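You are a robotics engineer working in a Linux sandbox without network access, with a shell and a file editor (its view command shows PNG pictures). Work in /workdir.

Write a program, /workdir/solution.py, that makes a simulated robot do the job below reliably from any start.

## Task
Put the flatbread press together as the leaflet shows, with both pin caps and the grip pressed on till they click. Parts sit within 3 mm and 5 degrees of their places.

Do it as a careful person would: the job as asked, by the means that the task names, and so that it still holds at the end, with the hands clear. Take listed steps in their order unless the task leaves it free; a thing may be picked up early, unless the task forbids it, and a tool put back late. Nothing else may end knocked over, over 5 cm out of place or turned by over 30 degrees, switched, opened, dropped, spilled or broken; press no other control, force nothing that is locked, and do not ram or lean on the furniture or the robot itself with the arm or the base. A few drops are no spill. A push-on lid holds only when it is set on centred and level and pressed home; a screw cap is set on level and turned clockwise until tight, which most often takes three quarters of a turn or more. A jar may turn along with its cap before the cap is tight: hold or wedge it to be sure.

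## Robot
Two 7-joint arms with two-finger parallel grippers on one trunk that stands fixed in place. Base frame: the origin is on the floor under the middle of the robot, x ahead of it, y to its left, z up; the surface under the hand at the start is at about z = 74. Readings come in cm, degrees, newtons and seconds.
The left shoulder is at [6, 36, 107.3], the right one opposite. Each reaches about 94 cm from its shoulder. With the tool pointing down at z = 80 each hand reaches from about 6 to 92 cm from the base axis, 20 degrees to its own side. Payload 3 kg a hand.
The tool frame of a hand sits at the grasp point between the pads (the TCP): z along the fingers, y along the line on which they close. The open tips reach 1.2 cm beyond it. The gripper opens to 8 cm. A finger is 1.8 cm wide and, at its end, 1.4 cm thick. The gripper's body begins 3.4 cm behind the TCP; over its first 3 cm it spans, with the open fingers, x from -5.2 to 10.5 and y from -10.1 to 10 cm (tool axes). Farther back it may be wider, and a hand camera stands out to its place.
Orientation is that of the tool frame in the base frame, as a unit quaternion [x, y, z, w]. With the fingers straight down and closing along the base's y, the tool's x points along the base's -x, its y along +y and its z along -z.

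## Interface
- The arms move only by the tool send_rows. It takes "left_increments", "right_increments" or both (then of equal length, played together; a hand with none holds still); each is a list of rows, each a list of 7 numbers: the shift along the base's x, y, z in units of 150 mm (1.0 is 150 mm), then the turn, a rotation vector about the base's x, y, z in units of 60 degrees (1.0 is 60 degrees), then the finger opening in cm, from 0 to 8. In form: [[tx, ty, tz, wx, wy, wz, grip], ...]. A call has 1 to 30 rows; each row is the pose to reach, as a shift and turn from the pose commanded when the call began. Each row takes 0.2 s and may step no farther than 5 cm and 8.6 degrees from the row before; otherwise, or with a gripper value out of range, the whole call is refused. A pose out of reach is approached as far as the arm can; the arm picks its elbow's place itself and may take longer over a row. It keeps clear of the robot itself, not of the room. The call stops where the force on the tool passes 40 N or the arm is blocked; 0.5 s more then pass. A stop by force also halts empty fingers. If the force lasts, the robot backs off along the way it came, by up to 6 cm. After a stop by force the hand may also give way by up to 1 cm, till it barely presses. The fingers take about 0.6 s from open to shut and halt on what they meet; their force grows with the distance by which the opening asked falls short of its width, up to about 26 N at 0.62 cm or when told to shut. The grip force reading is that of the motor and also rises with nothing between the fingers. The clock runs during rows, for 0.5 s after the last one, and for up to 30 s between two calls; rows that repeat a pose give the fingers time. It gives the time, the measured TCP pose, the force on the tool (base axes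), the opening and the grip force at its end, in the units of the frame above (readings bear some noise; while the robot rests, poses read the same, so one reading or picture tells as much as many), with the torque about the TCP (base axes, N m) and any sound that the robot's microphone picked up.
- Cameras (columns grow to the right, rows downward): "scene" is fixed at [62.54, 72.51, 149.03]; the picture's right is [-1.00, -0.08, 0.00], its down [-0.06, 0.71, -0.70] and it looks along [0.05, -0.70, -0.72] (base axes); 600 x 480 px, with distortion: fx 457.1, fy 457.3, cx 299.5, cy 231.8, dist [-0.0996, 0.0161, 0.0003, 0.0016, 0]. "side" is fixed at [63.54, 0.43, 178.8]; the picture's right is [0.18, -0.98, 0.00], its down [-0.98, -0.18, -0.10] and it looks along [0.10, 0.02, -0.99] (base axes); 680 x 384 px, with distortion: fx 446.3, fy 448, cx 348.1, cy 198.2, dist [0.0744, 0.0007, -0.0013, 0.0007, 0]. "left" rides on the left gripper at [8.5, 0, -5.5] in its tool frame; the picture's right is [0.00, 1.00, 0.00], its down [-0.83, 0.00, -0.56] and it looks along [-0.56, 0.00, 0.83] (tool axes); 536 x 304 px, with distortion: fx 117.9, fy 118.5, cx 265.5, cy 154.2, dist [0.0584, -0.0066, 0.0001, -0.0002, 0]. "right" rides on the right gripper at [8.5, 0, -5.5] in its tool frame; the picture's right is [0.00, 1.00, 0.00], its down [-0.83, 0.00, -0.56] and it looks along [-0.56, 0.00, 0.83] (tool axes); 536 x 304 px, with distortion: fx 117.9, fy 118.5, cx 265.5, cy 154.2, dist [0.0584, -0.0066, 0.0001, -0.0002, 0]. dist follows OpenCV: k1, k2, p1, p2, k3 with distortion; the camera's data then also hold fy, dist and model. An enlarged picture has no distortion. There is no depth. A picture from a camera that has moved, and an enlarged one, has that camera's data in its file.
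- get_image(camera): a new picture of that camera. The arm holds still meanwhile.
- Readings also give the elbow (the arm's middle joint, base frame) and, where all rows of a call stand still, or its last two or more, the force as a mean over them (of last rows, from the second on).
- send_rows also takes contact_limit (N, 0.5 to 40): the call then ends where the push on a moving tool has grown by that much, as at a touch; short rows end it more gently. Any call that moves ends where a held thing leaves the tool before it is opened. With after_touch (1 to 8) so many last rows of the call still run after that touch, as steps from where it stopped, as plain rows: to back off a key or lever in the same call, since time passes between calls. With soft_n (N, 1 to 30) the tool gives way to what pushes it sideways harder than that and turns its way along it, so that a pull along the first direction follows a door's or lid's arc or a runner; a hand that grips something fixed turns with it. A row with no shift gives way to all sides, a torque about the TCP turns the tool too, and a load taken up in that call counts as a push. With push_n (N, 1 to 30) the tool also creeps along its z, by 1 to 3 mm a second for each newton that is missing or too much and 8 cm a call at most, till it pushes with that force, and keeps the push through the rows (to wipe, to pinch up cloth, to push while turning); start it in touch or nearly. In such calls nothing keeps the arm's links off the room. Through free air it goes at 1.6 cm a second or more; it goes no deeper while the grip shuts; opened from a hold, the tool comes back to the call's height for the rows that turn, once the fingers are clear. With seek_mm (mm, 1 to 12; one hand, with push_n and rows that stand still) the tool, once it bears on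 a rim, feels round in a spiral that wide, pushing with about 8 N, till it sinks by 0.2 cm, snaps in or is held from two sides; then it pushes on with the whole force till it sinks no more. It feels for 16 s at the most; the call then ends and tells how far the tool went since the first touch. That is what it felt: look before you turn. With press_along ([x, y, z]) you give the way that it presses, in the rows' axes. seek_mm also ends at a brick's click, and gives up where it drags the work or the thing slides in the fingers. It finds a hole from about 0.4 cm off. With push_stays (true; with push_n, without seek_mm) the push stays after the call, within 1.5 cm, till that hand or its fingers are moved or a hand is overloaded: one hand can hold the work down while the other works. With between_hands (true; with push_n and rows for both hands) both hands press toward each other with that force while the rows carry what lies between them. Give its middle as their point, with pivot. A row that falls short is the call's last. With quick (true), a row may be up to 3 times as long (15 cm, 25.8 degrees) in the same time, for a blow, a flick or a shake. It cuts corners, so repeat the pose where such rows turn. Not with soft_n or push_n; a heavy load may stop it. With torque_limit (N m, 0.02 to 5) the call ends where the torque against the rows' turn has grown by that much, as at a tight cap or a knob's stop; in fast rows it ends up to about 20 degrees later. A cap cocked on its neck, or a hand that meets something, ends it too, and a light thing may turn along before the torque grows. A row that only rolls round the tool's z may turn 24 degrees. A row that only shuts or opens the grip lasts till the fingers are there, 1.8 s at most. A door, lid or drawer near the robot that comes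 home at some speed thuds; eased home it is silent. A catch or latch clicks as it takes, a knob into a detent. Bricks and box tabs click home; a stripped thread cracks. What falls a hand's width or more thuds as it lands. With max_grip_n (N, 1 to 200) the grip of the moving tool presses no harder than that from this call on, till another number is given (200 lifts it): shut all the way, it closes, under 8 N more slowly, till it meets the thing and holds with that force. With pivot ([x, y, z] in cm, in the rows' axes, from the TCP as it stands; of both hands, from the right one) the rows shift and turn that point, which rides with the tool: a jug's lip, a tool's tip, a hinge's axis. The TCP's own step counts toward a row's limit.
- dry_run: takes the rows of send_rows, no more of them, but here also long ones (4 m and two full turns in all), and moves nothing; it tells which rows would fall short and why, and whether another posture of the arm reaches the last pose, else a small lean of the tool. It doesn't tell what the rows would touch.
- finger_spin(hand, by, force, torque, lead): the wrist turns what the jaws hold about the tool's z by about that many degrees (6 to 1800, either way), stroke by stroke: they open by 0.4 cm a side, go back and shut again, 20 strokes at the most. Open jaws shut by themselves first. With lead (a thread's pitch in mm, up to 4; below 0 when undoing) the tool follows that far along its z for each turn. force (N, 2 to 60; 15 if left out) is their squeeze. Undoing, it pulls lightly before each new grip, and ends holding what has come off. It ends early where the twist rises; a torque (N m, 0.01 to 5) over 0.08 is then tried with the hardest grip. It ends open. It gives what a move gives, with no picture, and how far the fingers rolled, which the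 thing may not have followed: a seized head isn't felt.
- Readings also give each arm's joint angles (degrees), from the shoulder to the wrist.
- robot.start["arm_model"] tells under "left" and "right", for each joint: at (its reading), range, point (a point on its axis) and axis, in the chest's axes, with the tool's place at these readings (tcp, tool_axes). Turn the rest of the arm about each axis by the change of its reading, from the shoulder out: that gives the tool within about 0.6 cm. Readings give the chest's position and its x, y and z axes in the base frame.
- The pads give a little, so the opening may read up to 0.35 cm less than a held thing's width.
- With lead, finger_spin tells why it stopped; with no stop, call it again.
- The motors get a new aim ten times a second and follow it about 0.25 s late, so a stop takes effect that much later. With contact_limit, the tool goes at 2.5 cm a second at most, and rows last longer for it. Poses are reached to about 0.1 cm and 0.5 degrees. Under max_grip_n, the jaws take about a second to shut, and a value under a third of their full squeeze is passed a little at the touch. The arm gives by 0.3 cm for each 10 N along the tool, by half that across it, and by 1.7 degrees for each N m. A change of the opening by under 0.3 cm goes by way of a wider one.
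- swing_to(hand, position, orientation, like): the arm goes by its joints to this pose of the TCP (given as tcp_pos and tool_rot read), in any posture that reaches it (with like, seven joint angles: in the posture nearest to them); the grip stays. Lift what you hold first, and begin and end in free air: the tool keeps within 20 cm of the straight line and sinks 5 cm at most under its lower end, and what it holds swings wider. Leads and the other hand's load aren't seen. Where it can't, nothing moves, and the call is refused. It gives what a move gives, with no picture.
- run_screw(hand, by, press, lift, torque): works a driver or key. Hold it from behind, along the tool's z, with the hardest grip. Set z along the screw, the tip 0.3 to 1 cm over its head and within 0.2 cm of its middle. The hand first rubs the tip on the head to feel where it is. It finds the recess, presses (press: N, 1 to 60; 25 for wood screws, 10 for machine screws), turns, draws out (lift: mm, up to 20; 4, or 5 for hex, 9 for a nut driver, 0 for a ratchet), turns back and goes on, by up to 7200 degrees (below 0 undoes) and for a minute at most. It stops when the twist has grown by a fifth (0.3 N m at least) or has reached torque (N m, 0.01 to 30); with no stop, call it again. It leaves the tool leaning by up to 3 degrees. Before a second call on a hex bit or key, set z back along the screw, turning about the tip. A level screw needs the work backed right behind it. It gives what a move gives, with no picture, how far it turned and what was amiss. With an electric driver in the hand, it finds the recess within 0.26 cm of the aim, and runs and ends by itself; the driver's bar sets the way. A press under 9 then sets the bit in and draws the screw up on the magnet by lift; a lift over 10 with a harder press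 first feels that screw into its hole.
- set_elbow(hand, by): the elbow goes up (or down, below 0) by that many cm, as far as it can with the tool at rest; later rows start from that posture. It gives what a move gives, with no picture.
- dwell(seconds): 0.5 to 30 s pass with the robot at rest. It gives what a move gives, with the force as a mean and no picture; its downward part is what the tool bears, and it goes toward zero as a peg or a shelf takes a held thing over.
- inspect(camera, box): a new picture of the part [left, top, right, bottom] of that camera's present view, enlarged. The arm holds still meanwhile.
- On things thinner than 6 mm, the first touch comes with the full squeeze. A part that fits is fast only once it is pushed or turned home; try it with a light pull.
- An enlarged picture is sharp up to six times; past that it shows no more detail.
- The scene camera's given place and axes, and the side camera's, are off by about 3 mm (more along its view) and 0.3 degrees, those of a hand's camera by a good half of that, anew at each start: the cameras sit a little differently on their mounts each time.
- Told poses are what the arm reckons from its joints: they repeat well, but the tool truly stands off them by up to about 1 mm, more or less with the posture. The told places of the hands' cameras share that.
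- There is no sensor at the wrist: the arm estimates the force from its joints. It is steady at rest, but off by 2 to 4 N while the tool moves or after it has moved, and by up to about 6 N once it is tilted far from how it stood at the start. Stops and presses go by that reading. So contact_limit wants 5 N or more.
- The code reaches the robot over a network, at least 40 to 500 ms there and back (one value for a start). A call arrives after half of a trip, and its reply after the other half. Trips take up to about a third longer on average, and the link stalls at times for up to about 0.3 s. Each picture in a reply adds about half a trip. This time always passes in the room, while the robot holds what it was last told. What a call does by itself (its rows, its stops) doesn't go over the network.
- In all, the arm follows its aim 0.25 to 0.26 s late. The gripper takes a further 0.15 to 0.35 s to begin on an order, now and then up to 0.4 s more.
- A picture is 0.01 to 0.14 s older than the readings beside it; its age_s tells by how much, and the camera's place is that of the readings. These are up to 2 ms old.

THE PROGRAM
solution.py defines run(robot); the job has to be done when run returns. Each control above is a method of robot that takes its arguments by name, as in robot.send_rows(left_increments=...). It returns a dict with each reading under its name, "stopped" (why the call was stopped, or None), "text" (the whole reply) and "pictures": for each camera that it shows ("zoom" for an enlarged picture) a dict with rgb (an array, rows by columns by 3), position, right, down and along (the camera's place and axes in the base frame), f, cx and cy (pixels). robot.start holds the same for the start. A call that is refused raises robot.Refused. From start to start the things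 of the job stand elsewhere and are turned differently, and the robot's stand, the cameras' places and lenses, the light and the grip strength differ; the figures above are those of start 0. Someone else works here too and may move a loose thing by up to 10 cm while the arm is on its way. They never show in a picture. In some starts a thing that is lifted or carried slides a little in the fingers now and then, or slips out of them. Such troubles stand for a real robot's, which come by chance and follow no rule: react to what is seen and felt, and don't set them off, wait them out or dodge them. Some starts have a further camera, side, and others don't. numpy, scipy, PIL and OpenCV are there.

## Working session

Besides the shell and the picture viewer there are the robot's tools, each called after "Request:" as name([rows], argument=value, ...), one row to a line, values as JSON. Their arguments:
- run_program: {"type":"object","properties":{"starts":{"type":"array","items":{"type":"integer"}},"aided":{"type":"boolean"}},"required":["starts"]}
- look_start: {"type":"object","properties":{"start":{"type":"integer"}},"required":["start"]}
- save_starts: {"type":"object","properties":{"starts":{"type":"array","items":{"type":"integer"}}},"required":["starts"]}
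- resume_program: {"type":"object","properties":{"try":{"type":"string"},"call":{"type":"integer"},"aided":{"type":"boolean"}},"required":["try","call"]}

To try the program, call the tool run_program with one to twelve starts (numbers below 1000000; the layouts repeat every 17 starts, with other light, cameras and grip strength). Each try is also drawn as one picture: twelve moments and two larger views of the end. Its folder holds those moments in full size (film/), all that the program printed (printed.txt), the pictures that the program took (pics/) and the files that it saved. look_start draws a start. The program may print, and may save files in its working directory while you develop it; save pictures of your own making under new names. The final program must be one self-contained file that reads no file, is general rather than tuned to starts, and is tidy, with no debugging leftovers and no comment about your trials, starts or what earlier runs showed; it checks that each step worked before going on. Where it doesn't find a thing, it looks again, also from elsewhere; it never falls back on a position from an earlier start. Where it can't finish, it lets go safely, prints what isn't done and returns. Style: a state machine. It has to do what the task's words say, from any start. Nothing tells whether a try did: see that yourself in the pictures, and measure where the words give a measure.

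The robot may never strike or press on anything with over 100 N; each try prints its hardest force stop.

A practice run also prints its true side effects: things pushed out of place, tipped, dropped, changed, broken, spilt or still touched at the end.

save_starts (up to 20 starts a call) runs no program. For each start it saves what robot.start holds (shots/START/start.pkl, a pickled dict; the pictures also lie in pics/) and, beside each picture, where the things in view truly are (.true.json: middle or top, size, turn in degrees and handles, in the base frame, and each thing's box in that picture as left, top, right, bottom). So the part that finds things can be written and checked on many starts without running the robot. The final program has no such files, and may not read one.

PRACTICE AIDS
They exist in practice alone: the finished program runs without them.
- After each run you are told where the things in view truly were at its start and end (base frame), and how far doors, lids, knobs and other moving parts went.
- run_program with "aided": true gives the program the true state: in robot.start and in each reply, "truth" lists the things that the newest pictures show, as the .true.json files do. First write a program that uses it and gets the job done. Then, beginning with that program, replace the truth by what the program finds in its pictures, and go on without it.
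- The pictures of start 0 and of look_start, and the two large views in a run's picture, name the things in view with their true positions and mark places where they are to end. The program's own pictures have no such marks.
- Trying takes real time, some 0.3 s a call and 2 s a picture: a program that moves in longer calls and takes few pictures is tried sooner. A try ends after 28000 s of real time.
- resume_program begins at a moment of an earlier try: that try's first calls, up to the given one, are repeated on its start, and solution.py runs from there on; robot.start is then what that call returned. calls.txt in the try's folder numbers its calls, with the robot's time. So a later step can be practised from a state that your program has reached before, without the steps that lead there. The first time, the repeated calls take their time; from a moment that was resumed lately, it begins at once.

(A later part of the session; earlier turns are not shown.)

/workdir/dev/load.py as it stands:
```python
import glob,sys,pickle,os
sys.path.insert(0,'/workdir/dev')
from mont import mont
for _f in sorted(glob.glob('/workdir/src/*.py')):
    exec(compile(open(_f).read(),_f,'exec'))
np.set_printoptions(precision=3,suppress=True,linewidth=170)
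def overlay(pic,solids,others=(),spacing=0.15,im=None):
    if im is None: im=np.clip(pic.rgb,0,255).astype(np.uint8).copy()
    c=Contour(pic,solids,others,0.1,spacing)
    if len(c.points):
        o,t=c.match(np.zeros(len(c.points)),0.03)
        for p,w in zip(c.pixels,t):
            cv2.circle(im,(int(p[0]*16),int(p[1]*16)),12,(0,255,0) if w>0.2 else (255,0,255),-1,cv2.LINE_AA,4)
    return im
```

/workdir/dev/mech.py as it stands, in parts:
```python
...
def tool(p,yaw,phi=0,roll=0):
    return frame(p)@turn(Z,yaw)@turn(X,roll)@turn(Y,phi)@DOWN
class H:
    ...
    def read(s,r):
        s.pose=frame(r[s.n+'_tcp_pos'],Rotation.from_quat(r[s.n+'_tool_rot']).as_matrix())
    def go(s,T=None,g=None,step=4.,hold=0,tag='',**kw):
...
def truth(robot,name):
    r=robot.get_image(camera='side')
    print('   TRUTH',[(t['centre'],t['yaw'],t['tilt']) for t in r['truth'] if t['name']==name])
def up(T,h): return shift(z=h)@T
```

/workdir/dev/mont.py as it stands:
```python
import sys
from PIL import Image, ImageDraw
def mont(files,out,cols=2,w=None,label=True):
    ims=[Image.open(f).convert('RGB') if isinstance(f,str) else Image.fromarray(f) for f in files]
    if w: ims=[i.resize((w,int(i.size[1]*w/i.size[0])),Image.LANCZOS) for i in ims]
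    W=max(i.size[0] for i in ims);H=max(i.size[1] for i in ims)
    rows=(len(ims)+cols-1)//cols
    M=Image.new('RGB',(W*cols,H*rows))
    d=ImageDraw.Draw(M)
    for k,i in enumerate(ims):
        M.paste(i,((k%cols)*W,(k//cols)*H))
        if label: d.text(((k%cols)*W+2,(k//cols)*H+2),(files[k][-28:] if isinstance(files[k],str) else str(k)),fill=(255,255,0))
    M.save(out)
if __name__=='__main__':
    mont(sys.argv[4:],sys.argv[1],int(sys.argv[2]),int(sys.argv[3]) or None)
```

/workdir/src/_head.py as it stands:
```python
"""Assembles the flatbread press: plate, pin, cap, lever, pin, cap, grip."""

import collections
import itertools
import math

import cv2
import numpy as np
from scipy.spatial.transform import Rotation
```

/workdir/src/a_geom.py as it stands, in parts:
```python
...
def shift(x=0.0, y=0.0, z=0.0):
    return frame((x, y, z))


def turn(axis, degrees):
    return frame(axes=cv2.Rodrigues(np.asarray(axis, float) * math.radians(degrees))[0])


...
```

Request:
run_program(starts=[17,18,19,20,21,22,23,24,25], aided=true)

```text
start 17: the program ran to its end; ended at 5 s after 7 calls; force stops 0; side effects: none; picture: runs/008_start17/film.png
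truly, at the start (base frame, cm): press plate middle [68.3, 33.1, 76.0], turned -96.0 degrees; press lever middle [79.2, -12.1, 77.0], turned -117.0 degrees; hinge pin middle [71.9, -21.9, 77.0], turned -123.0 degrees; hinge pin middle [65.2, -18.5, 77.0], turned -123.0 degrees; pin cap middle [83.2, 23.8, 76.6], turned 89.0 degrees; pin cap middle [83.3, 30.8, 76.6], turned 89.0 degrees; lever grip middle [81.1, -24.4, 77.0], turned -117.0 degrees; parts board middle [75.5, -18.7, 75.5], turned -117.0 degrees; press base middle [72.0, 8.5, 77.8], turned -90.0 degrees; cap rest middle [83.3, 27.3, 75.1], turned -91.0 degrees
truly, at the end (base frame, cm): press plate middle [68.3, 33.1, 76.0], turned -96.0 degrees; press lever middle [79.2, -12.1, 77.0], turned -117.0 degrees; hinge pin middle [71.9, -21.9, 77.0], turned -123.0 degrees; hinge pin middle [65.2, -18.5, 77.0], turned -123.0 degrees; pin cap middle [83.2, 23.8, 76.6], turned 89.0 degrees; pin cap middle [83.3, 30.8, 76.6], turned 89.0 degrees; lever grip middle [81.1, -24.4, 77.0], turned -117.0 degrees; parts board middle [75.5, -18.7, 75.5], turned -117.0 degrees; press base middle [72.0, 8.5, 77.8], turned -90.0 degrees; cap rest middle [83.3, 27.3, 75.1], turned -91.0 degrees
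 left [ 70.  24. 104.] err [ 0.04 -0.02  0.01] [-0.1 -0.1  0. ] F [-1.6, 0.2, 0.0] gap 8.0 0.0  
 right [ 70. -16. 104.] err [ 0.03 -0.01  0.  ] [ 0.4 -0.2  0.1] F [1.3, -0.6, -1.8] gap 8.0 0.1

start 18: the program ran to its end; ended at 6 s after 7 calls; force stops 0; side effects: none; picture: runs/008_start18/film.png
truly, at the start (base frame, cm): press plate middle [65.0, 30.5, 76.0], turned 161.0 degrees; press lever middle [74.1, -13.5, 77.0], turned -68.0 degrees; hinge pin middle [76.8, -25.4, 77.0], turned -74.0 degrees; hinge pin middle [69.8, -28.2, 77.0], turned -74.0 degrees; pin cap middle [84.3, 31.6, 76.6], turned 109.0 degrees; pin cap middle [82.0, 38.2, 76.6], turned 109.0 degrees; lever grip middle [84.6, -20.1, 77.0], turned -68.0 degrees; parts board middle [76.7, -20.6, 75.5], turned -68.0 degrees; press base middle [72.0, 8.5, 77.8], turned -90.0 degrees
truly, at the end (base frame, cm): press plate middle [65.0, 30.5, 76.0], turned 161.0 degrees; press lever middle [74.1, -13.5, 77.0], turned -68.0 degrees; hinge pin middle [76.8, -25.4, 77.0], turned -74.0 degrees; hinge pin middle [69.8, -28.2, 77.0], turned -74.0 degrees; pin cap middle [84.3, 31.6, 76.6], turned 109.0 degrees; pin cap middle [82.0, 38.2, 76.6], turned 109.0 degrees; lever grip middle [84.6, -20.1, 77.0], turned -68.0 degrees; parts board middle [76.7, -20.6, 75.5], turned -68.0 degrees; press base middle [72.0, 8.5, 77.8], turned -90.0 degrees; cap rest middle [83.2, 34.9, 75.1], turned -71.0 degrees; press leaflet middle [100.1, 18.8, 87.3], turned -89.0 degrees
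 left [ 70.  24. 104.] err [ 0.01  0.01 -0.04] [-0.1 -0.1  0.1] F [2.0, -0.7, 0.4] gap 8.0 0.1  
 right [ 70. -16. 104.] err [ 0.01 -0.05 -0.06] [ 0.1  0.2 -0. ] F [-1.5, 0.8, 1.3] gap 8.0 0.1

start 19: the program ran to its end; ended at 8 s after 7 calls; force stops 0; side effects: none; picture: runs/008_start19/film.png
truly, at the start (base frame, cm): press plate middle [65.5, 36.7, 76.0], turned 145.0 degrees; press lever middle [74.4, -13.5, 77.0], turned -97.0 degrees; hinge pin middle [71.0, -25.3, 77.0], turned -102.0 degrees; hinge pin middle [63.6, -24.3, 77.0], turned -102.0 degrees; pin cap middle [84.7, 30.0, 76.6], turned 86.0 degrees; pin cap middle [85.3, 37.0, 76.6], turned 86.0 degrees; lever grip middle [80.4, -24.3, 77.0], turned -97.0 degrees; parts board middle [73.3, -21.0, 75.5], turned -97.0 degrees; press base middle [72.0, 8.5, 77.8], turned -90.0 degrees; cap rest middle [85.0, 33.5, 75.1], turned -94.0 degrees
truly, at the end (base frame, cm): press plate middle [65.5, 36.7, 76.0], turned 145.0 degrees; press lever middle [74.4, -13.5, 77.0], turned -97.0 degrees; hinge pin middle [71.0, -25.3, 77.0], turned -102.0 degrees; hinge pin middle [63.6, -24.3, 77.0], turned -102.0 degrees; pin cap middle [84.7, 30.0, 76.6], turned 86.0 degrees; pin cap middle [85.3, 37.0, 76.6], turned 86.0 degrees; lever grip middle [80.4, -24.3, 77.0], turned -97.0 degrees; parts board middle [73.3, -21.0, 75.5], turned -97.0 degrees; press base middle [72.0, 8.5, 77.8], turned -90.0 degrees; cap rest middle [85.0, 33.5, 75.1], turned -94.0 degrees
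 left [ 70.  24. 104.] err [-0.02 -0.01  0.03] [ 0.  -0.1  0. ] F [-0.4, -0.6, 0.7] gap 8.0 0.0  
 right [ 70. -16. 104.] err [ 0.   -0.05  0.05] [-0.1 -0.   0. ] F [-1.2, 0.4, 1.4] gap 8.0 0.1

start 20: the program ran to its end; ended at 8 s after 7 calls; force stops 0; side effects: none; picture: runs/008_start20/film.png
truly, at the start (base frame, cm): press plate middle [68.0, 37.7, 76.0], turned 103.0 degrees; press lever middle [71.6, -7.0, 77.0], turned -98.0 degrees; hinge pin middle [67.9, -18.6, 77.0], turned -104.0 degrees; hinge pin middle [60.5, -17.5, 77.0], turned -104.0 degrees; pin cap middle [85.5, 31.9, 76.6], turned 86.0 degrees; pin cap middle [85.9, 38.9, 76.6], turned 86.0 degrees; lever grip middle [77.4, -17.9, 77.0], turned -98.0 degrees; parts board middle [70.3, -14.4, 75.5], turned -98.0 degrees; press base middle [72.0, 13.5, 77.8], turned -90.0 degrees
truly, at the end (base frame, cm): press plate middle [68.0, 37.7, 76.0], turned 103.0 degrees; press lever middle [71.6, -7.0, 77.0], turned -98.0 degrees; hinge pin middle [67.9, -18.6, 77.0], turned -104.0 degrees; hinge pin middle [60.5, -17.5, 77.0], turned -104.0 degrees; pin cap middle [85.5, 31.9, 76.6], turned 86.0 degrees; pin cap middle [85.9, 38.9, 76.6], turned 86.0 degrees; lever grip middle [77.4, -17.9, 77.0], turned -98.0 degrees; parts board middle [70.3, -14.4, 75.5], turned -98.0 degrees; press base middle [72.0, 13.5, 77.8], turned -90.0 degrees; cap rest middle [85.7, 35.4, 75.1], turned -94.0 degrees
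 left [ 70.  24. 104.] err [ 0.02 -0.05 -0.03] [ 0. -0.  0.] F [0.7, 0.0, -0.6] gap 8.01 0.0  
 right [ 70. -16. 104.] err [-0.02 -0.03  0.04] [ 0.1 -0.  -0. ] F [-2.0, 0.7, -0.2] gap 8.01 0.1

start 21: the program ran to its end; ended at 7 s after 7 calls; force stops 0; side effects: none; picture: runs/008_start21/film.png
truly, at the start (base frame, cm): press plate middle [69.1, 34.8, 76.0], turned -86.0 degrees; press lever middle [74.2, -7.4, 77.0], turned -93.0 degrees; hinge pin middle [71.6, -19.3, 77.0], turned -99.0 degrees; hinge pin middle [64.1, -18.9, 77.0], turned -99.0 degrees; pin cap middle [84.7, 25.5, 76.6], turned 89.0 degrees; pin cap middle [84.8, 32.5, 76.6], turned 89.0 degrees; lever grip middle [81.0, -17.8, 77.0], turned -93.0 degrees; parts board middle [73.6, -14.9, 75.5], turned -93.0 degrees; press base middle [72.0, 8.5, 77.8], turned -90.0 degrees; cap rest middle [84.8, 29.0, 75.1], turned -91.0 degrees
truly, at the end (base frame, cm): press plate middle [69.1, 34.8, 76.0], turned -86.0 degrees; press lever middle [74.2, -7.4, 77.0], turned -93.0 degrees; hinge pin middle [71.6, -19.3, 77.0], turned -99.0 degrees; hinge pin middle [64.1, -18.9, 77.0], turned -99.0 degrees; pin cap middle [84.7, 25.5, 76.6], turned 89.0 degrees; pin cap middle [84.8, 32.5, 76.6], turned 89.0 degrees; lever grip middle [81.0, -17.8, 77.0], turned -93.0 degrees; parts board middle [73.6, -14.9, 75.5], turned -93.0 degrees; press base middle [72.0, 8.5, 77.8], turned -90.0 degrees; cap rest middle [84.8, 29.0, 75.1], turned -91.0 degrees; press leaflet middle [105.5, 1.7, 87.3], turned -106.0 degrees
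 left [ 70.  24. 104.] err [-0.02 -0.06 -0.04] [ 0.1 -0.  -0. ] F [-0.6, 0.3, -0.4] gap 8.01 0.1  
 right [ 70. -16. 104.] err [ 0.03 -0.04  0.08] [-0.  -0.  -0.3] F [0.0, -1.5, -1.2] gap 8.01 0.0

start 22: the program ran to its end; ended at 5 s after 7 calls; force stops 0; side effects: none; picture: runs/008_start22/film.png
truly, at the start (base frame, cm): press plate middle [67.6, 27.2, 76.0], turned -138.0 degrees; press lever middle [69.2, -17.2, 77.0], turned -85.0 degrees; hinge pin middle [68.3, -29.4, 77.0], turned -90.0 degrees; hinge pin middle [60.8, -30.1, 77.0], turned -90.0 degrees; pin cap middle [84.1, 23.8, 76.6], turned 91.0 degrees; pin cap middle [84.0, 30.8, 76.6], turned 91.0 degrees; lever grip middle [77.3, -26.5, 77.0], turned -85.0 degrees; press base middle [72.0, 3.5, 77.8], turned -90.0 degrees; cap rest middle [84.0, 27.3, 75.1], turned -89.0 degrees; parts board middle [69.6, -24.7, 75.5], turned -85.0 degrees; press leaflet middle [99.0, 6.1, 87.3], turned -87.0 degrees
truly, at the end (base frame, cm): press plate middle [67.6, 27.2, 76.0], turned -138.0 degrees; press lever middle [69.2, -17.2, 77.0], turned -85.0 degrees; hinge pin middle [68.3, -29.4, 77.0], turned -90.0 degrees; hinge pin middle [60.8, -30.1, 77.0], turned -90.0 degrees; pin cap middle [84.1, 23.8, 76.6], turned 91.0 degrees; pin cap middle [84.0, 30.8, 76.6], turned 91.0 degrees; lever grip middle [77.3, -26.5, 77.0], turned -85.0 degrees; parts board middle [69.6, -24.7, 75.5], turned -85.0 degrees; cap rest middle [84.0, 27.3, 75.1], turned -89.0 degrees; press base middle [72.0, 3.5, 77.8], turned -90.0 degrees; press leaflet middle [99.0, 6.1, 87.3], turned -87.0 degrees
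 left [ 70.  24. 104.] err [-0.02  0.    0.02] [0.  0.1 0. ] F [0.7, 1.2, -1.3] gap 8.0 0.1  
 right [ 70. -16. 104.] err [ 0.   -0.01  0.01] [-0.1  0.1  0.1] F [-1.6, 1.4, -0.2] gap 8.0 0.1

start 23: the program ran to its end; ended at 5 s after 7 calls; force stops 0; side effects: none; picture: runs/008_start23/film.png
truly, at the start (base frame, cm): press plate middle [66.5, 38.2, 76.0], turned -96.0 degrees; press lever middle [72.5, -7.0, 77.0], turned -93.0 degrees; hinge pin middle [69.9, -18.9, 77.0], turned -98.0 degrees; hinge pin middle [62.4, -18.5, 77.0], turned -98.0 degrees; pin cap middle [84.3, 30.7, 76.6], turned 97.0 degrees; pin cap middle [83.4, 37.6, 76.6], turned 97.0 degrees; lever grip middle [79.2, -17.4, 77.0], turned -93.0 degrees; press base middle [72.0, 13.5, 77.8], turned -90.0 degrees; parts board middle [71.9, -14.5, 75.5], turned -93.0 degrees; cap rest middle [83.9, 34.1, 75.1], turned -83.0 degrees
truly, at the end (base frame, cm): press plate middle [66.5, 38.2, 76.0], turned -96.0 degrees; press lever middle [72.5, -7.0, 77.0], turned -93.0 degrees; hinge pin middle [69.9, -18.9, 77.0], turned -98.0 degrees; hinge pin middle [62.4, -18.5, 77.0], turned -98.0 degrees; pin cap middle [84.3, 30.7, 76.6], turned 97.0 degrees; pin cap middle [83.4, 37.6, 76.6], turned 97.0 degrees; lever grip middle [79.2, -17.4, 77.0], turned -93.0 degrees; parts board middle [71.9, -14.5, 75.5], turned -93.0 degrees; press base middle [72.0, 13.5, 77.8], turned -90.0 degrees; cap rest middle [83.9, 34.1, 75.1], turned -83.0 degrees; press leaflet middle [101.1, 6.6, 87.3], turned -87.0 degrees
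 left [ 70.  24. 104.] err [-0.05 -0.02  0.02] [0.  0.1 0.2] F [0.8, -0.2, -1.3] gap 8.01 0.0  
 right [ 70. -16. 104.] err [-0.01 -0.06 -0.01] [-0.1 -0.1  0. ] F [1.2, 0.4, -0.8] gap 8.01 0.0

start 24: the program ran to its end; ended at 5 s after 7 calls; force stops 0; side effects: none; picture: runs/008_start24/film.png
truly, at the start (base frame, cm): press plate middle [66.6, 28.5, 76.0], turned -3.0 degrees; press lever middle [69.6, -13.6, 77.0], turned -77.0 degrees; hinge pin middle [70.4, -25.7, 77.0], turned -82.0 degrees; hinge pin middle [63.1, -27.4, 77.0], turned -82.0 degrees; pin cap middle [81.3, 19.5, 76.6], turned 90.0 degrees; pin cap middle [81.2, 26.5, 76.6], turned 90.0 degrees; lever grip middle [78.9, -21.7, 77.0], turned -77.0 degrees; parts board middle [71.1, -20.9, 75.5], turned -77.0 degrees; press base middle [72.0, 3.5, 77.8], turned -90.0 degrees; cap rest middle [81.3, 23.0, 75.1], turned -90.0 degrees
truly, at the end (base frame, cm): press plate middle [66.6, 28.5, 76.0], turned -3.0 degrees; press lever middle [69.6, -13.6, 77.0], turned -77.0 degrees; hinge pin middle [70.4, -25.7, 77.0], turned -82.0 degrees; hinge pin middle [63.1, -27.4, 77.0], turned -82.0 degrees; pin cap middle [81.3, 19.5, 76.6], turned 90.0 degrees; pin cap middle [81.2, 26.5, 76.6], turned 90.0 degrees; lever grip middle [78.9, -21.7, 77.0], turned -77.0 degrees; parts board middle [71.1, -20.9, 75.5], turned -77.0 degrees; cap rest middle [81.3, 23.0, 75.1], turned -90.0 degrees; press base middle [72.0, 3.5, 77.8], turned -90.0 degrees
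 left [ 70.  24. 104.] err [-0.05 -0.03 -0.05] [ 0.1 -0.  -0. ] F [-0.6, -0.5, -0.5] gap 8.01 0.0  
 right [ 70. -16. 104.] err [ 0.03  0.01 -0.03] [-0.1 -0.   0.1] F [-1.6, -0.5, 0.7] gap 8.01 0.1

start 25: the program ran to its end; ended at 4 s after 7 calls; force stops 0; side effects: none; picture: runs/008_start25/film.png
truly, at the start (base frame, cm): press plate middle [66.9, 27.6, 76.0], turned 126.0 degrees; press lever middle [76.5, -14.9, 77.0], turned -109.0 degrees; hinge pin middle [70.7, -25.6, 77.0], turned -114.0 degrees; hinge pin middle [63.6, -23.2, 77.0], turned -114.0 degrees; pin cap middle [84.8, 23.5, 76.6], turned 85.0 degrees; pin cap middle [85.4, 30.5, 76.6], turned 85.0 degrees; lever grip middle [80.1, -26.7, 77.0], turned -109.0 degrees; parts board middle [73.8, -21.9, 75.5], turned -109.0 degrees; press base middle [72.0, 3.5, 77.8], turned -90.0 degrees; cap rest middle [85.1, 27.0, 75.1], turned -95.0 degrees
truly, at the end (base frame, cm): press plate middle [66.9, 27.6, 76.0], turned 126.0 degrees; press lever middle [76.5, -14.9, 77.0], turned -109.0 degrees; hinge pin middle [70.7, -25.6, 77.0], turned -114.0 degrees; hinge pin middle [63.6, -23.2, 77.0], turned -114.0 degrees; pin cap middle [84.8, 23.5, 76.6], turned 85.0 degrees; pin cap middle [85.4, 30.5, 76.6], turned 85.0 degrees; lever grip middle [80.1, -26.7, 77.0], turned -109.0 degrees; parts board middle [73.8, -21.9, 75.5], turned -109.0 degrees; cap rest middle [85.1, 27.0, 75.1], turned -95.0 degrees; press base middle [72.0, 3.5, 77.8], turned -90.0 degrees; press leaflet middle [102.3, 5.7, 87.3], turned -95.0 degrees
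 left [ 70.  24. 104.] err [-0.01 -0.01 -0.02] [ 0.  -0.1  0. ] F [0.2, -2.3, -0.7] gap 8.0 0.0  
 right [ 70. -16. 104.] err [ 0.   -0.01  0.  ] [-0.1  0.1  0.1] F [0.4, 0.6, 0.6] gap 8.0 0.0
```

```bash
cd /workdir
python3 - <<'E'
exec(open('dev/load.py').read())
ims=[]
for s in (18,22,25):
    d=pickle.load(open(f'runs/008_start{s}/data.pkl','rb'))
    ims+=[d[k]['pictures']['zoom']['rgb'] for k in('right_survey','left_survey','left_fingers')]
    print([t for k in d for t in d[k].get('truth',[]) if 'leaflet' in t['name']][:1])
mont(ims,'/tmp/m.png',3,450)
E
```

```text
[{'name': 'press leaflet', 'centre': [100.1, 18.8, 87.3], 'size': [42.0, 19.3, 26.5], 'yaw': -89.0, 'tilt': 0, 'foot_top_z': [74.0, 100.5]}]
[{'name': 'press leaflet', 'centre': [99.0, 6.1, 87.3], 'size': [42.0, 19.3, 26.5], 'yaw': -87.0, 'tilt': 0, 'foot_top_z': [74.0, 100.5]}]
[{'name': 'press leaflet', 'centre': [102.3, 5.7, 87.3], 'size': [42.0, 19.3, 26.5], 'yaw': -95.0, 'tilt': 0, 'foot_top_z': [74.0, 100.5]}]
```

View /tmp/m.png

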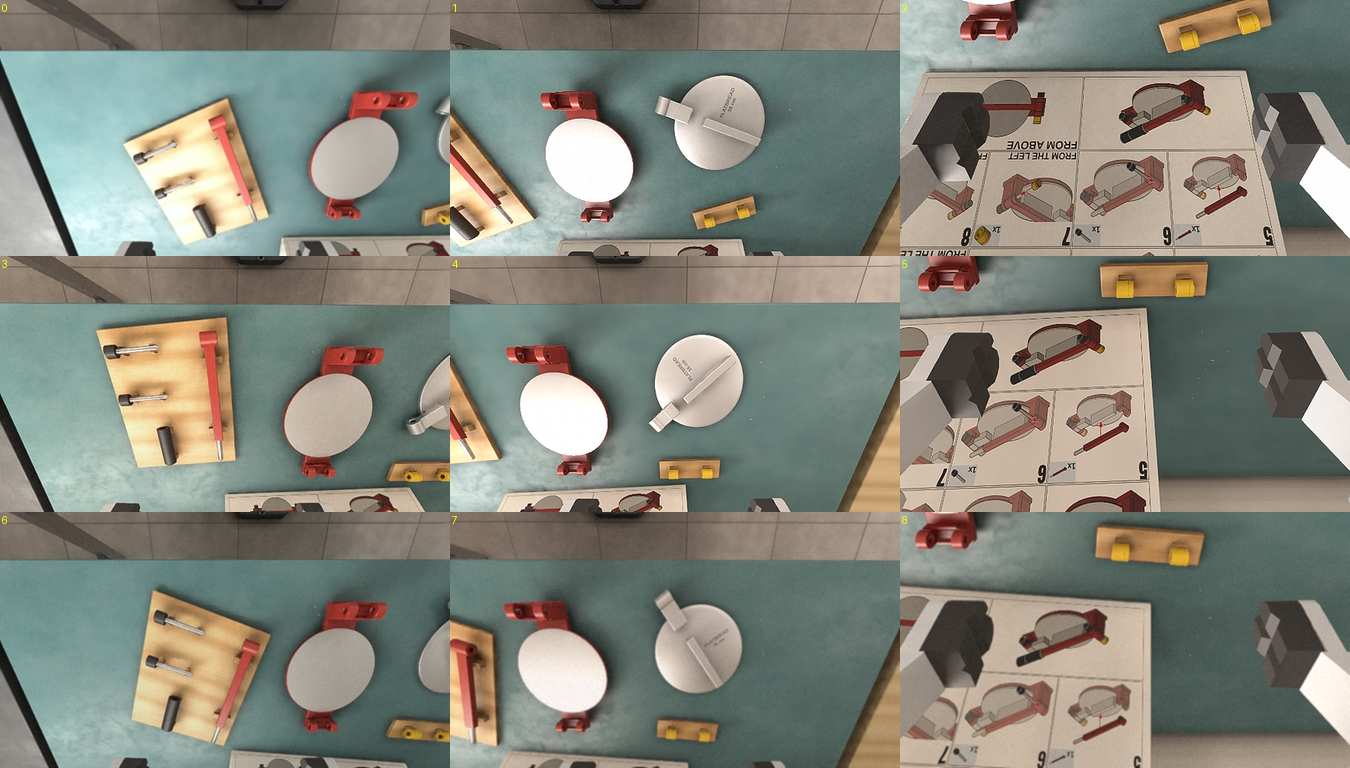

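Request:
run_program(starts=[26,27,28,29,30,31,32,33], aided=true)

```text
start 26: the program ran to its end; ended at 6 s after 7 calls; force stops 0; side effects: none; picture: runs/009_start26/film.png
truly, at the start (base frame, cm): press plate middle [69.2, 30.1, 76.0], turned 6.0 degrees; press lever middle [74.1, -19.8, 77.0], turned -105.0 degrees; hinge pin middle [69.1, -31.0, 77.0], turned -110.0 degrees; hinge pin middle [61.8, -29.1, 77.0], turned -110.0 degrees; pin cap middle [83.5, 13.8, 76.6], turned 84.0 degrees; pin cap middle [84.3, 20.7, 76.6], turned 84.0 degrees; lever grip middle [78.6, -31.4, 77.0], turned -105.0 degrees; parts board middle [72.0, -27.0, 75.5], turned -105.0 degrees; press base middle [72.0, -1.5, 77.8], turned -90.0 degrees
truly, at the end (base frame, cm): press plate middle [69.2, 30.1, 76.0], turned 6.0 degrees; press lever middle [74.1, -19.8, 77.0], turned -105.0 degrees; hinge pin middle [69.1, -31.0, 77.0], turned -110.0 degrees; hinge pin middle [61.8, -29.1, 77.0], turned -110.0 degrees; pin cap middle [83.5, 13.8, 76.6], turned 84.0 degrees; pin cap middle [84.3, 20.7, 76.6], turned 84.0 degrees; lever grip middle [78.6, -31.4, 77.0], turned -105.0 degrees; parts board middle [72.0, -27.0, 75.5], turned -105.0 degrees; press base middle [72.0, -1.5, 77.8], turned -90.0 degrees; cap rest middle [83.9, 17.3, 75.1], turned -96.0 degrees; press leaflet middle [103.4, -7.0, 87.3], turned -88.0 degrees
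 left [ 70.  24. 104.] err [-0.05  0.05 -0.02] [-0.1 -0.2  0.1] F [-0.3, -0.8, -2.4] gap 8.0 0.0  
 right [ 70. -16. 104.] err [0.   0.02 0.  ] [-0.1  0.1 -0.1] F [-0.4, 0.6, -0.5] gap 8.0 0.1

start 27: the program ran to its end; ended at 5 s after 7 calls; force stops 0; side effects: none; picture: runs/009_start27/film.png
truly, at the start (base frame, cm): press plate middle [67.6, 39.0, 76.0], turned 71.0 degrees; press lever middle [74.5, -5.5, 77.0], turned -90.0 degrees; hinge pin middle [72.5, -17.6, 77.0], turned -96.0 degrees; hinge pin middle [65.0, -17.5, 77.0], turned -96.0 degrees; pin cap middle [85.4, 33.2, 76.6], turned 87.0 degrees; pin cap middle [85.8, 40.2, 76.6], turned 87.0 degrees; lever grip middle [81.8, -15.6, 77.0], turned -90.0 degrees; parts board middle [74.3, -13.0, 75.5], turned -90.0 degrees; press base middle [72.0, 13.5, 77.8], turned -90.0 degrees
truly, at the end (base frame, cm): press plate middle [67.6, 39.0, 76.0], turned 71.0 degrees; press lever middle [74.5, -5.5, 77.0], turned -90.0 degrees; hinge pin middle [72.5, -17.6, 77.0], turned -96.0 degrees; hinge pin middle [65.0, -17.5, 77.0], turned -96.0 degrees; pin cap middle [85.4, 33.2, 76.6], turned 87.0 degrees; pin cap middle [85.8, 40.2, 76.6], turned 87.0 degrees; lever grip middle [81.8, -15.6, 77.0], turned -90.0 degrees; parts board middle [74.3, -13.0, 75.5], turned -90.0 degrees; press base middle [72.0, 13.5, 77.8], turned -90.0 degrees; cap rest middle [85.6, 36.7, 75.1], turned -93.0 degrees; press leaflet middle [105.3, 8.3, 87.3], turned -72.0 degrees
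 left [ 70.  24. 104.] err [ 0.   -0.02 -0.01] [-0.1 -0.1  0.1] F [-1.7, 1.9, -1.3] gap 8.0 0.1  
 right [ 70. -16. 104.] err [ 0.05 -0.04 -0.05] [ 0.1 -0.  -0.2] F [-0.3, 0.4, 0.1] gap 8.0 0.1

start 28: the program ran to its end; ended at 7 s after 7 calls; force stops 0; side effects: none; picture: runs/009_start28/film.png
truly, at the start (base frame, cm): press plate middle [67.2, 26.3, 76.0], turned -45.0 degrees; press lever middle [71.0, -23.0, 77.0], turned -94.0 degrees; hinge pin middle [68.2, -34.9, 77.0], turned -99.0 degrees; hinge pin middle [60.7, -34.4, 77.0], turned -99.0 degrees; pin cap middle [84.6, 20.4, 76.6], turned 93.0 degrees; pin cap middle [84.3, 27.4, 76.6], turned 93.0 degrees; lever grip middle [77.6, -33.5, 77.0], turned -94.0 degrees; parts board middle [70.3, -30.5, 75.5], turned -94.0 degrees
truly, at the end (base frame, cm): press plate middle [67.2, 26.3, 76.0], turned -45.0 degrees; press lever middle [71.0, -23.0, 77.0], turned -94.0 degrees; hinge pin middle [68.2, -34.9, 77.0], turned -99.0 degrees; hinge pin middle [60.7, -34.4, 77.0], turned -99.0 degrees; pin cap middle [84.6, 20.4, 76.6], turned 93.0 degrees; pin cap middle [84.3, 27.4, 76.6], turned 93.0 degrees; lever grip middle [77.6, -33.5, 77.0], turned -94.0 degrees; press base middle [72.0, -1.5, 77.8], turned -90.0 degrees; cap rest middle [84.5, 23.9, 75.1], turned -87.0 degrees; parts board middle [70.3, -30.5, 75.5], turned -94.0 degrees; press leaflet middle [104.2, -9.7, 87.3], turned -105.0 degrees
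 left [ 70.  24. 104.] err [ 0.04 -0.01 -0.01] [ 0.1 -0.1  0.2] F [-1.2, 0.2, -0.2] gap 7.99 0.0  
 right [ 70. -16. 104.] err [-0.01  0.02 -0.01] [-0.2 -0.1  0. ] F [-1.8, -1.2, -2.4] gap 7.99 0.1

start 29: the program ran to its end; ended at 6 s after 7 calls; force stops 0; side effects: none; picture: runs/009_start29/film.png
truly, at the start (base frame, cm): press plate middle [67.0, 26.0, 76.0], turned -158.0 degrees; press lever middle [79.0, -16.6, 77.0], turned -103.0 degrees; hinge pin middle [74.4, -27.9, 77.0], turned -109.0 degrees; hinge pin middle [67.1, -26.2, 77.0], turned -109.0 degrees; pin cap middle [84.6, 17.3, 76.6], turned 103.0 degrees; pin cap middle [83.1, 24.2, 76.6], turned 103.0 degrees; lever grip middle [83.9, -28.0, 77.0], turned -103.0 degrees; parts board middle [77.1, -23.9, 75.5], turned -103.0 degrees; press base middle [72.0, 3.5, 77.8], turned -90.0 degrees; cap rest middle [83.9, 20.8, 75.1], turned -77.0 degrees
truly, at the end (base frame, cm): press plate middle [67.0, 26.0, 76.0], turned -158.0 degrees; press lever middle [79.0, -16.6, 77.0], turned -103.0 degrees; hinge pin middle [74.4, -27.9, 77.0], turned -109.0 degrees; hinge pin middle [67.1, -26.2, 77.0], turned -109.0 degrees; pin cap middle [84.6, 17.3, 76.6], turned 103.0 degrees; pin cap middle [83.1, 24.2, 76.6], turned 103.0 degrees; lever grip middle [83.9, -28.0, 77.0], turned -103.0 degrees; parts board middle [77.1, -23.9, 75.5], turned -103.0 degrees; cap rest middle [83.9, 20.8, 75.1], turned -77.0 degrees; press base middle [72.0, 3.5, 77.8], turned -90.0 degrees; press leaflet middle [105.9, 7.0, 87.3], turned -83.0 degrees
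 left [ 70.  24. 104.] err [ 0.05 -0.03 -0.01] [-0.   0.1 -0.1] F [-1.0, 1.5, -0.1] gap 8.01 0.2  
 right [ 70. -16. 104.] err [-0.05 -0.03 -0.01] [-0.   0.2 -0.1] F [-0.1, 0.7, -2.0] gap 8.01 0.0

start 30: the program ran to its end; ended at 7 s after 7 calls; force stops 0; side effects: none; picture: runs/009_start30/film.png
truly, at the start (base frame, cm): press plate middle [68.4, 36.4, 76.0], turned 162.0 degrees; press lever middle [72.6, -16.9, 77.0], turned -69.0 degrees; hinge pin middle [75.0, -28.8, 77.0], turned -75.0 degrees; hinge pin middle [68.0, -31.5, 77.0], turned -75.0 degrees; pin cap middle [83.1, 22.7, 76.6], turned 83.0 degrees; pin cap middle [83.9, 29.6, 76.6], turned 83.0 degrees; lever grip middle [82.9, -23.7, 77.0], turned -69.0 degrees; press base middle [72.0, 3.5, 77.8], turned -90.0 degrees; cap rest middle [83.5, 26.1, 75.1], turned -97.0 degrees; parts board middle [75.0, -24.0, 75.5], turned -69.0 degrees
truly, at the end (base frame, cm): press plate middle [68.4, 36.4, 76.0], turned 162.0 degrees; press lever middle [72.6, -16.9, 77.0], turned -69.0 degrees; hinge pin middle [75.0, -28.8, 77.0], turned -75.0 degrees; hinge pin middle [68.0, -31.5, 77.0], turned -75.0 degrees; pin cap middle [83.1, 22.7, 76.6], turned 83.0 degrees; pin cap middle [83.9, 29.6, 76.6], turned 83.0 degrees; lever grip middle [82.9, -23.7, 77.0], turned -69.0 degrees; parts board middle [75.0, -24.0, 75.5], turned -69.0 degrees; cap rest middle [83.5, 26.1, 75.1], turned -97.0 degrees; press base middle [72.0, 3.5, 77.8], turned -90.0 degrees
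 left [ 70.  24. 104.] err [ 0.04 -0.01  0.01] [-0.2  0.1 -0.1] F [-0.1, -0.7, -0.3] gap 8.01 0.1  
 right [ 70. -16. 104.] err [0.05 0.02 0.02] [-0.  -0.  -0.1] F [-0.1, -0.9, 0.8] gap 8.01 0.1

start 31: the program ran to its end; ended at 7 s after 7 calls; force stops 0; side effects: none; picture: runs/009_start31/film.png
truly, at the start (base frame, cm): press plate middle [68.8, 33.3, 76.0], turned -170.0 degrees; press lever middle [75.2, -15.8, 77.0], turned -64.0 degrees; hinge pin middle [78.7, -27.5, 77.0], turned -69.0 degrees; hinge pin middle [72.0, -30.8, 77.0], turned -69.0 degrees; pin cap middle [83.4, 26.3, 76.6], turned 64.0 degrees; pin cap middle [86.5, 32.6, 76.6], turned 64.0 degrees; lever grip middle [86.1, -21.5, 77.0], turned -64.0 degrees; parts board middle [78.3, -22.6, 75.5], turned -64.0 degrees; press base middle [72.0, 3.5, 77.8], turned -90.0 degrees
truly, at the end (base frame, cm): press plate middle [68.8, 33.3, 76.0], turned -170.0 degrees; press lever middle [75.2, -15.8, 77.0], turned -64.0 degrees; hinge pin middle [78.7, -27.5, 77.0], turned -69.0 degrees; hinge pin middle [72.0, -30.8, 77.0], turned -69.0 degrees; pin cap middle [83.4, 26.3, 76.6], turned 64.0 degrees; pin cap middle [86.5, 32.6, 76.6], turned 64.0 degrees; lever grip middle [86.1, -21.5, 77.0], turned -64.0 degrees; parts board middle [78.3, -22.6, 75.5], turned -64.0 degrees; cap rest middle [84.9, 29.4, 75.1], turned -116.0 degrees; press base middle [72.0, 3.5, 77.8], turned -90.0 degrees
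 left [ 70.  24. 104.] err [-0.03  0.05 -0.03] [-0.1 -0.1  0. ] F [0.4, 1.4, -1.5] gap 8.01 0.1  
 right [ 70. -16. 104.] err [0.04 0.04 0.04] [ 0.1 -0.   0.1] F [0.7, 0.4, 0.1] gap 8.01 0.1

start 32: the program ran to its end; ended at 9 s after 7 calls; force stops 0; side effects: none; picture: runs/009_start32/film.png
truly, at the start (base frame, cm): press plate middle [64.0, 26.9, 76.0], turned 122.0 degrees; press lever middle [76.6, -19.5, 77.0], turned -98.0 degrees; hinge pin middle [73.0, -31.2, 77.0], turned -103.0 degrees; hinge pin middle [65.6, -30.2, 77.0], turned -103.0 degrees; pin cap middle [85.1, 25.3, 76.6], turned 72.0 degrees; pin cap middle [87.3, 32.0, 76.6], turned 72.0 degrees; lever grip middle [82.5, -30.4, 77.0], turned -98.0 degrees; parts board middle [75.4, -26.9, 75.5], turned -98.0 degrees
truly, at the end (base frame, cm): press plate middle [64.0, 26.9, 76.0], turned 122.0 degrees; press lever middle [76.6, -19.5, 77.0], turned -98.0 degrees; hinge pin middle [73.0, -31.2, 77.0], turned -103.0 degrees; hinge pin middle [65.6, -30.2, 77.0], turned -103.0 degrees; pin cap middle [85.1, 25.3, 76.6], turned 72.0 degrees; pin cap middle [87.3, 32.0, 76.6], turned 72.0 degrees; lever grip middle [82.5, -30.4, 77.0], turned -98.0 degrees; parts board middle [75.4, -26.9, 75.5], turned -98.0 degrees; cap rest middle [86.2, 28.6, 75.1], turned -108.0 degrees; press base middle [72.0, 3.5, 77.8], turned -90.0 degrees; press leaflet middle [104.0, -4.8, 87.3], turned -86.0 degrees
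 left [ 70.  24. 104.] err [0.01 0.02 0.  ] [-0.1  0.1  0.1] F [0.7, 1.1, 0.3] gap 8.01 0.1  
 right [ 70. -16. 104.] err [-0.01 -0.02 -0.05] [ 0.2 -0.1 -0.2] F [-2.1, -2.0, 2.0] gap 8.01 0.1

start 33: the program ran to its end; ended at 5 s after 7 calls; force stops 0; side effects: none; picture: runs/009_start33/film.png
truly, at the start (base frame, cm): press plate middle [66.6, 19.6, 76.0], turned -93.0 degrees; press lever middle [75.8, -17.3, 77.0], turned -102.0 degrees; hinge pin middle [71.4, -28.7, 77.0], turned -107.0 degrees; hinge pin middle [64.1, -27.2, 77.0], turned -107.0 degrees; pin cap middle [85.0, 15.6, 76.6], turned 97.0 degrees; pin cap middle [84.1, 22.5, 76.6], turned 97.0 degrees; lever grip middle [80.9, -28.6, 77.0], turned -102.0 degrees; parts board middle [74.0, -24.6, 75.5], turned -102.0 degrees; press base middle [72.0, -1.5, 77.8], turned -90.0 degrees; cap rest middle [84.5, 19.0, 75.1], turned -83.0 degrees
truly, at the end (base frame, cm): press plate middle [66.6, 19.6, 76.0], turned -93.0 degrees; press lever middle [75.8, -17.3, 77.0], turned -102.0 degrees; hinge pin middle [71.4, -28.7, 77.0], turned -107.0 degrees; hinge pin middle [64.1, -27.2, 77.0], turned -107.0 degrees; pin cap middle [85.0, 15.6, 76.6], turned 97.0 degrees; pin cap middle [84.1, 22.5, 76.6], turned 97.0 degrees; lever grip middle [80.9, -28.6, 77.0], turned -102.0 degrees; parts board middle [74.0, -24.6, 75.5], turned -102.0 degrees; press base middle [72.0, -1.5, 77.8], turned -90.0 degrees; cap rest middle [84.5, 19.0, 75.1], turned -83.0 degrees; press leaflet middle [107.3, -7.5, 87.3], turned -99.0 degrees
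 left [ 70.  24. 104.] err [ 0.02  0.   -0.06] [-0.1  0.2 -0.2] F [-0.7, -0.4, 0.3] gap 7.99 0.1  
 right [ 70. -16. 104.] err [ 0.02 -0.02  0.01] [0.3 0.1 0.3] F [1.3, 0.7, 0.3] gap 7.99 0.1
```

```bash
cd /workdir
cat >> dev/mech.py <<'E'
def both(L,R,dl,dr,n=1,tag='',**kw):
    rows={h.n+'_increments':[[float(x) for x in[*(np.array(d)*k/n/15),0,0,0,h.g]] for k in range(1,n+1)] for h,d in((L,dl),(R,dr))}
    r=L.r.send_rows(**rows,**kw)
    for h,d in((L,dl),(R,dr)):
        h.read(r);h.aim=h.pose if r['stopped'] else shift(*d)@h.aim
    extra=[l for l in r['text'].split('\n') if not l.startswith(('left_','right_','chest','t:','left joints','right joints','stops so'))]
    print(tag,r['left_tcp_pos'],r['left_contact_force'],r['right_tcp_pos'],r['right_contact_force'],extra or '')
    return r
E
cat src/_head.py src/a_geom.py dev/mech.py > solution.py; cat >> solution.py <<'E'
def run(robot):
    L,R=H(robot,'left'),H(robot,'right')
    Yb=3.55
    g=tool((66.39,28.56,76.7),-48.4)@shift(-.6)
    L.go(up(g,8),4);L.go(g);L.go(g=0,tag='grasp');L.go(up(g,8))
    t=tool((72.6,Yb,78.7),0)
    L.go(up(t,7));L.go(up(t,2.5));truth(robot,'press plate')
    L.go(up(t,-.3),step=.3,contact_limit=8,tag='place');L.go(g=3);L.go(up(t,10));L.go(tool((70,25,92),-90))
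    def pin(p,x,z,roll):
        g=tool(p,95-180,10)
        R.go(up(g,8),4);R.go(g);R.go(g=0,tag='grasp');R.go(up(g,8))
        t=tool((x,Yb-3.45,z),-90,10,roll)
        R.go(shift(0,-7.5,6)@t);R.go(shift(0,-7.3,0)@t)
        R.go(shift(0,.2,0)@t,step=.3,contact_limit=8,tag='ins')
        R.go(g=4);R.go(shift(-3,-5,8)@t);truth(robot,'hinge pin')
    def cap(p,x,z,roll,d):
        g=tool(p,-89,-10,3)@shift(z=-d)
        L.go(up(g,8),4);L.go(up(g,2));L.go(g,step=.5);L.go(g=0,tag='grasp');L.go(up(g,8));truth(robot,'pin cap')
        b=tool((x,Yb-4.35-.5,z),-90,35,roll)@shift(-.4,0,-.6)
        R.go(shift(0,-2,6)@b,0);R.go(shift(0,-1.2,0)@b);R.go(shift(0,.5,0)@b,step=.1,contact_limit=5,tag='back')
        t=tool((x,Yb+3.6,z),-90,-10,roll)@shift(z=-d)
        L.go(shift(0,3,6)@t);L.go(shift(0,2.2,0)@t,tag='pre');truth(robot,'pin cap')
        robot.inspect(camera='left',box=[190,160,340,260])
        robot.inspect(camera='right',box=[130,30,400,220])
        for y in(1.4,1,.7,.5): L.go(shift(0,y,0)@t,step=.2,contact_limit=12,tag='cap%.1f'%y)
        for k in range(12):
            r=both(L,R,(0,-.1,0),(0,.07,0),tag='sq')
            if 'click' in r['text'] or r['left_contact_force'][1]>32: break
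        truth(robot,'pin cap');truth(robot,'hinge pin')
        both(L,R,(0,.3,0),(0,-.3,0),2,tag='ease')
        R.go(shift(0,-1.5,0)@R.aim)
        L.go(shift(0,.6,0)@L.aim,step=.1,contact_limit=6,tag='pull');truth(robot,'press base')
        L.go(g=4);L.go(shift(-2,2,8)@L.aim);truth(robot,'pin cap');truth(robot,'hinge pin')
        R.go(shift(-2,-2,8)@R.aim);L.go(tool((70,25,92),-90))
    pin((68.53,-32.62,77),82.4,77.6,15)
    cap((84.06,23.87,76.6),82.4,77.6,14,.6)
    g=shift(59.22,-18.07,77)@turn(Z,5.1)@tool((8,0,.6),0)
    R.go(up(g,8),4);R.go(g);R.go(g=0,tag='grasp');R.go(up(g,8));truth(robot,'press lever')
    t=tool((61.6+8,Yb,81.2),0)
    R.go(up(t,4.5));R.go(up(t,2.6));robot.inspect(camera='right',box=[100,30,440,260])
    R.go(up(t,-.4),step=.3,contact_limit=6,tag='place');R.go(g=3);R.go(up(t,8));truth(robot,'press lever')
    pin((68.53-7.47,-32.62-.66,77),61.6,80.6,0)
    cap((83.98,30.87,76.6),61.6,80.6,0,.5)
    g=shift(77.3,-26.5,77)@turn(Z,5.1)@tool((-1,0,0),0,-20)
    R.go(up(g,8),4.5);R.go(g,tag='at');R.go(g=0,tag='grasp');R.go(up(g,8));truth(robot,'lever grip')
    t=tool((61.6+16.5+3.75-1,Yb,80.6),0,-20,12)
    R.go(shift(5,0,3)@t);R.go(shift(5,0,0)@t,tag='pre');truth(robot,'lever grip')
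    robot.inspect(camera='right',box=[180,130,350,260])
    for x in(4.3,3.8,2,1,.6,.4,.2,0,-.2,-.4,-.6):
        r=R.go(shift(x,0,0)@t,step=.3,contact_limit=20,tag='grip%.1f'%x)
        if 'click' in r['text'] or r['right_contact_force'][0]>32: break
    truth(robot,'lever grip');truth(robot,'press base')
    R.go(g=4);R.go(shift(-3,0,8)@R.aim)
E
```

```text
(no output)
```

Request:
run_program(starts=[5], aided=true)

```text
start 5: the program ran to its end; ended at 198 s after 151 calls; force stops 0; side effects: none; picture: runs/010_start5/film.png
truly, at the start (base frame, cm): press plate middle [67.6, 27.2, 76.0], turned -138.0 degrees; press lever middle [69.2, -17.2, 77.0], turned -85.0 degrees; hinge pin middle [68.3, -29.4, 77.0], turned -90.0 degrees; hinge pin middle [60.8, -30.1, 77.0], turned -90.0 degrees; pin cap middle [84.1, 23.8, 76.6], turned 91.0 degrees; pin cap middle [84.0, 30.8, 76.6], turned 91.0 degrees; lever grip middle [77.3, -26.5, 77.0], turned -85.0 degrees; parts board middle [69.6, -24.7, 75.5], turned -85.0 degrees; press base middle [72.0, 3.5, 77.8], turned -90.0 degrees
truly, at the end (base frame, cm): press plate middle [67.4, 27.0, 76.0], turned -138.0 degrees; press lever middle [69.1, -17.1, 77.0], turned -84.0 degrees; hinge pin middle [82.4, 3.3, 77.5], turned -180.0 degrees; hinge pin middle [61.6, 2.5, 80.6], turned -86.0 degrees; pin cap middle [82.1, 14.9, 77.4], turned 46.0 degrees; pin cap middle [81.8, 23.7, 75.0], turned -140.0 degrees; lever grip middle [80.7, 3.5, 78.5], turned -86.0 degrees; press base middle [72.0, 3.5, 77.8], turned -90.0 degrees; cap rest middle [83.5, 12.7, 77.1], turned -94.0 degrees; press leaflet middle [99.8, 6.0, 87.3], turned -89.0 degrees; parts board middle [69.6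, -24.7, 75.5], turned -85.0 degrees
 77.  ] err [-0.16 -0.04 -0.04] [0.1 0.2 0. ] F [-0.6, -0.3, 0.3] gap 2.3 39.7  
 right [ 76.3  -26.59  85.  ] err [-0.23 -0.09 -0.21] [0.1 0.3 0. ] F [0.6, 0.3, 0.3] gap 2.3 40.3  
   TRUTH [([77.3, -26.6, 85.0], -85.0, 91)]
 right [85.85  3.55 83.6 ] err [-0.77 -1.81  0.1 ] [-0.9  0.1  0.3] F [-0.6, 0.1, -1.9] gap 2.3 40.4  ['right hand out of reach, approached as far as the arm can: row 8 (row 8: the arm is stretched; short by 1.8 cm and 1.0 degrees)']
pre right [85.85  3.55 80.6 ] err [-0.77 -1.81  3.09] [-0.9  0.   0.5] F [-0.6, -0.1, -1.6] gap 2.3 39.9  ['right hand out of reach, approached as far as the arm can: row 1 (row 1: the arm is stretched; short by 3.7 cm and 1.0 degrees)']
   TRUTH [([86.3, 1.7, 83.7], -90.0, 91)]
grip4.3 right [85.15  3.55 80.6 ] err [-0.22 -1.51  2.37] [-0.2 -0.1  0.3] F [-1.1, 0.1, -1.1] gap 2.3 40.3  ['right hand out of reach, approached as far as the arm can: row 4 (row 4: the arm is stretched; short by 0.4 cm and 0.0 degrees)']
grip3.8 right [84.65  3.55 80.6 ] err [-0.02 -1.07  1.67] [-0.1 -0.2  0.3] F [1.8, -1.4, 0.5] gap 2.3 39.8  ['right hand out of reach, approached as far as the arm can: row 4 (row 4: the arm is stretched; short by 0.4 cm and 0.0 degrees)']
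grip2.0 right [82.85  3.55 80.6 ] err [0.05 0.   0.01] [-0.2 -0.1 -0.1] F [-1.5, -2.1, -1.1] gap 2.3 39.8  
grip1.0 right [81.85  3.55 80.6 ] err [ 0.06 -0.05  0.  ] [-0.2 -0.1 -0.1] F [1.2, -0.9, -0.6] gap 2.3 40.0  
grip0.6 right [81.45  3.55 80.6 ] err [ 0.07 -0.02  0.06] [-0.2 -0.1 -0.1] F [1.9, -0.9, -0.5] gap 2.3 39.6  
grip0.4 right [81.25  3.55 80.6 ] err [ 0.04 -0.06  0.02] [-0.2 -0.1 -0.1] F [1.4, -0.9, -0.4] gap 2.3 40.2  
grip0.2 right [81.05  3.55 80.6 ] err [ 0.   -0.08  0.02] [-0.2 -0.1 -0.1] F [0.1, -0.3, -0.9] gap 2.3 39.9  
grip0.0 right [80.85  3.55 80.6 ] err [ 0.06 -0.04 -0.01] [-0.2 -0.1 -0.1] F [-0.6, -0.5, -0.5] gap 2.3 40.3  
grip-0.2 right [80.65  3.55 80.6 ] err [ 0.05 -0.04  0.02] [-0.2 -0.1 -0.1] F [-1.8, 1.7, -1.8] gap 2.3 39.9  
grip-0.4 right [80.45  3.55 80.6 ] err [ 0.04 -0.07  0.  ] [-0.2 -0.1 -0.1] F [-1.9, 1.2, -1.0] gap 2.3 39.7  
grip-0.6 right [80.25  3.55 80.6 ] err [ 0.01 -0.07  0.05] [-0.2 -0.1 -0.1] F [-1.4, 0.6, -1.5] gap 2.3 39.8  
   TRUTH [([81.4, 3.4, 80.7], -90.0, 90)]
   TRUTH [([72.0, 3.5, 77.8], -90.0, 0)]
 right [80.25  3.55 80.6 ] err [ 0.   -0.08  0.02] [-0.2 -0.1 -0.1] F [-1.7, 0.9, -1.3] gap 4.0 0.2  
 right [77.25  3.55 88.6 ] err [ 0.07  0.04 -0.05] [-0.2 -0.1 -0.1] F [-0.4, -0.5, 1.0] gap 4.0 0.1
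```

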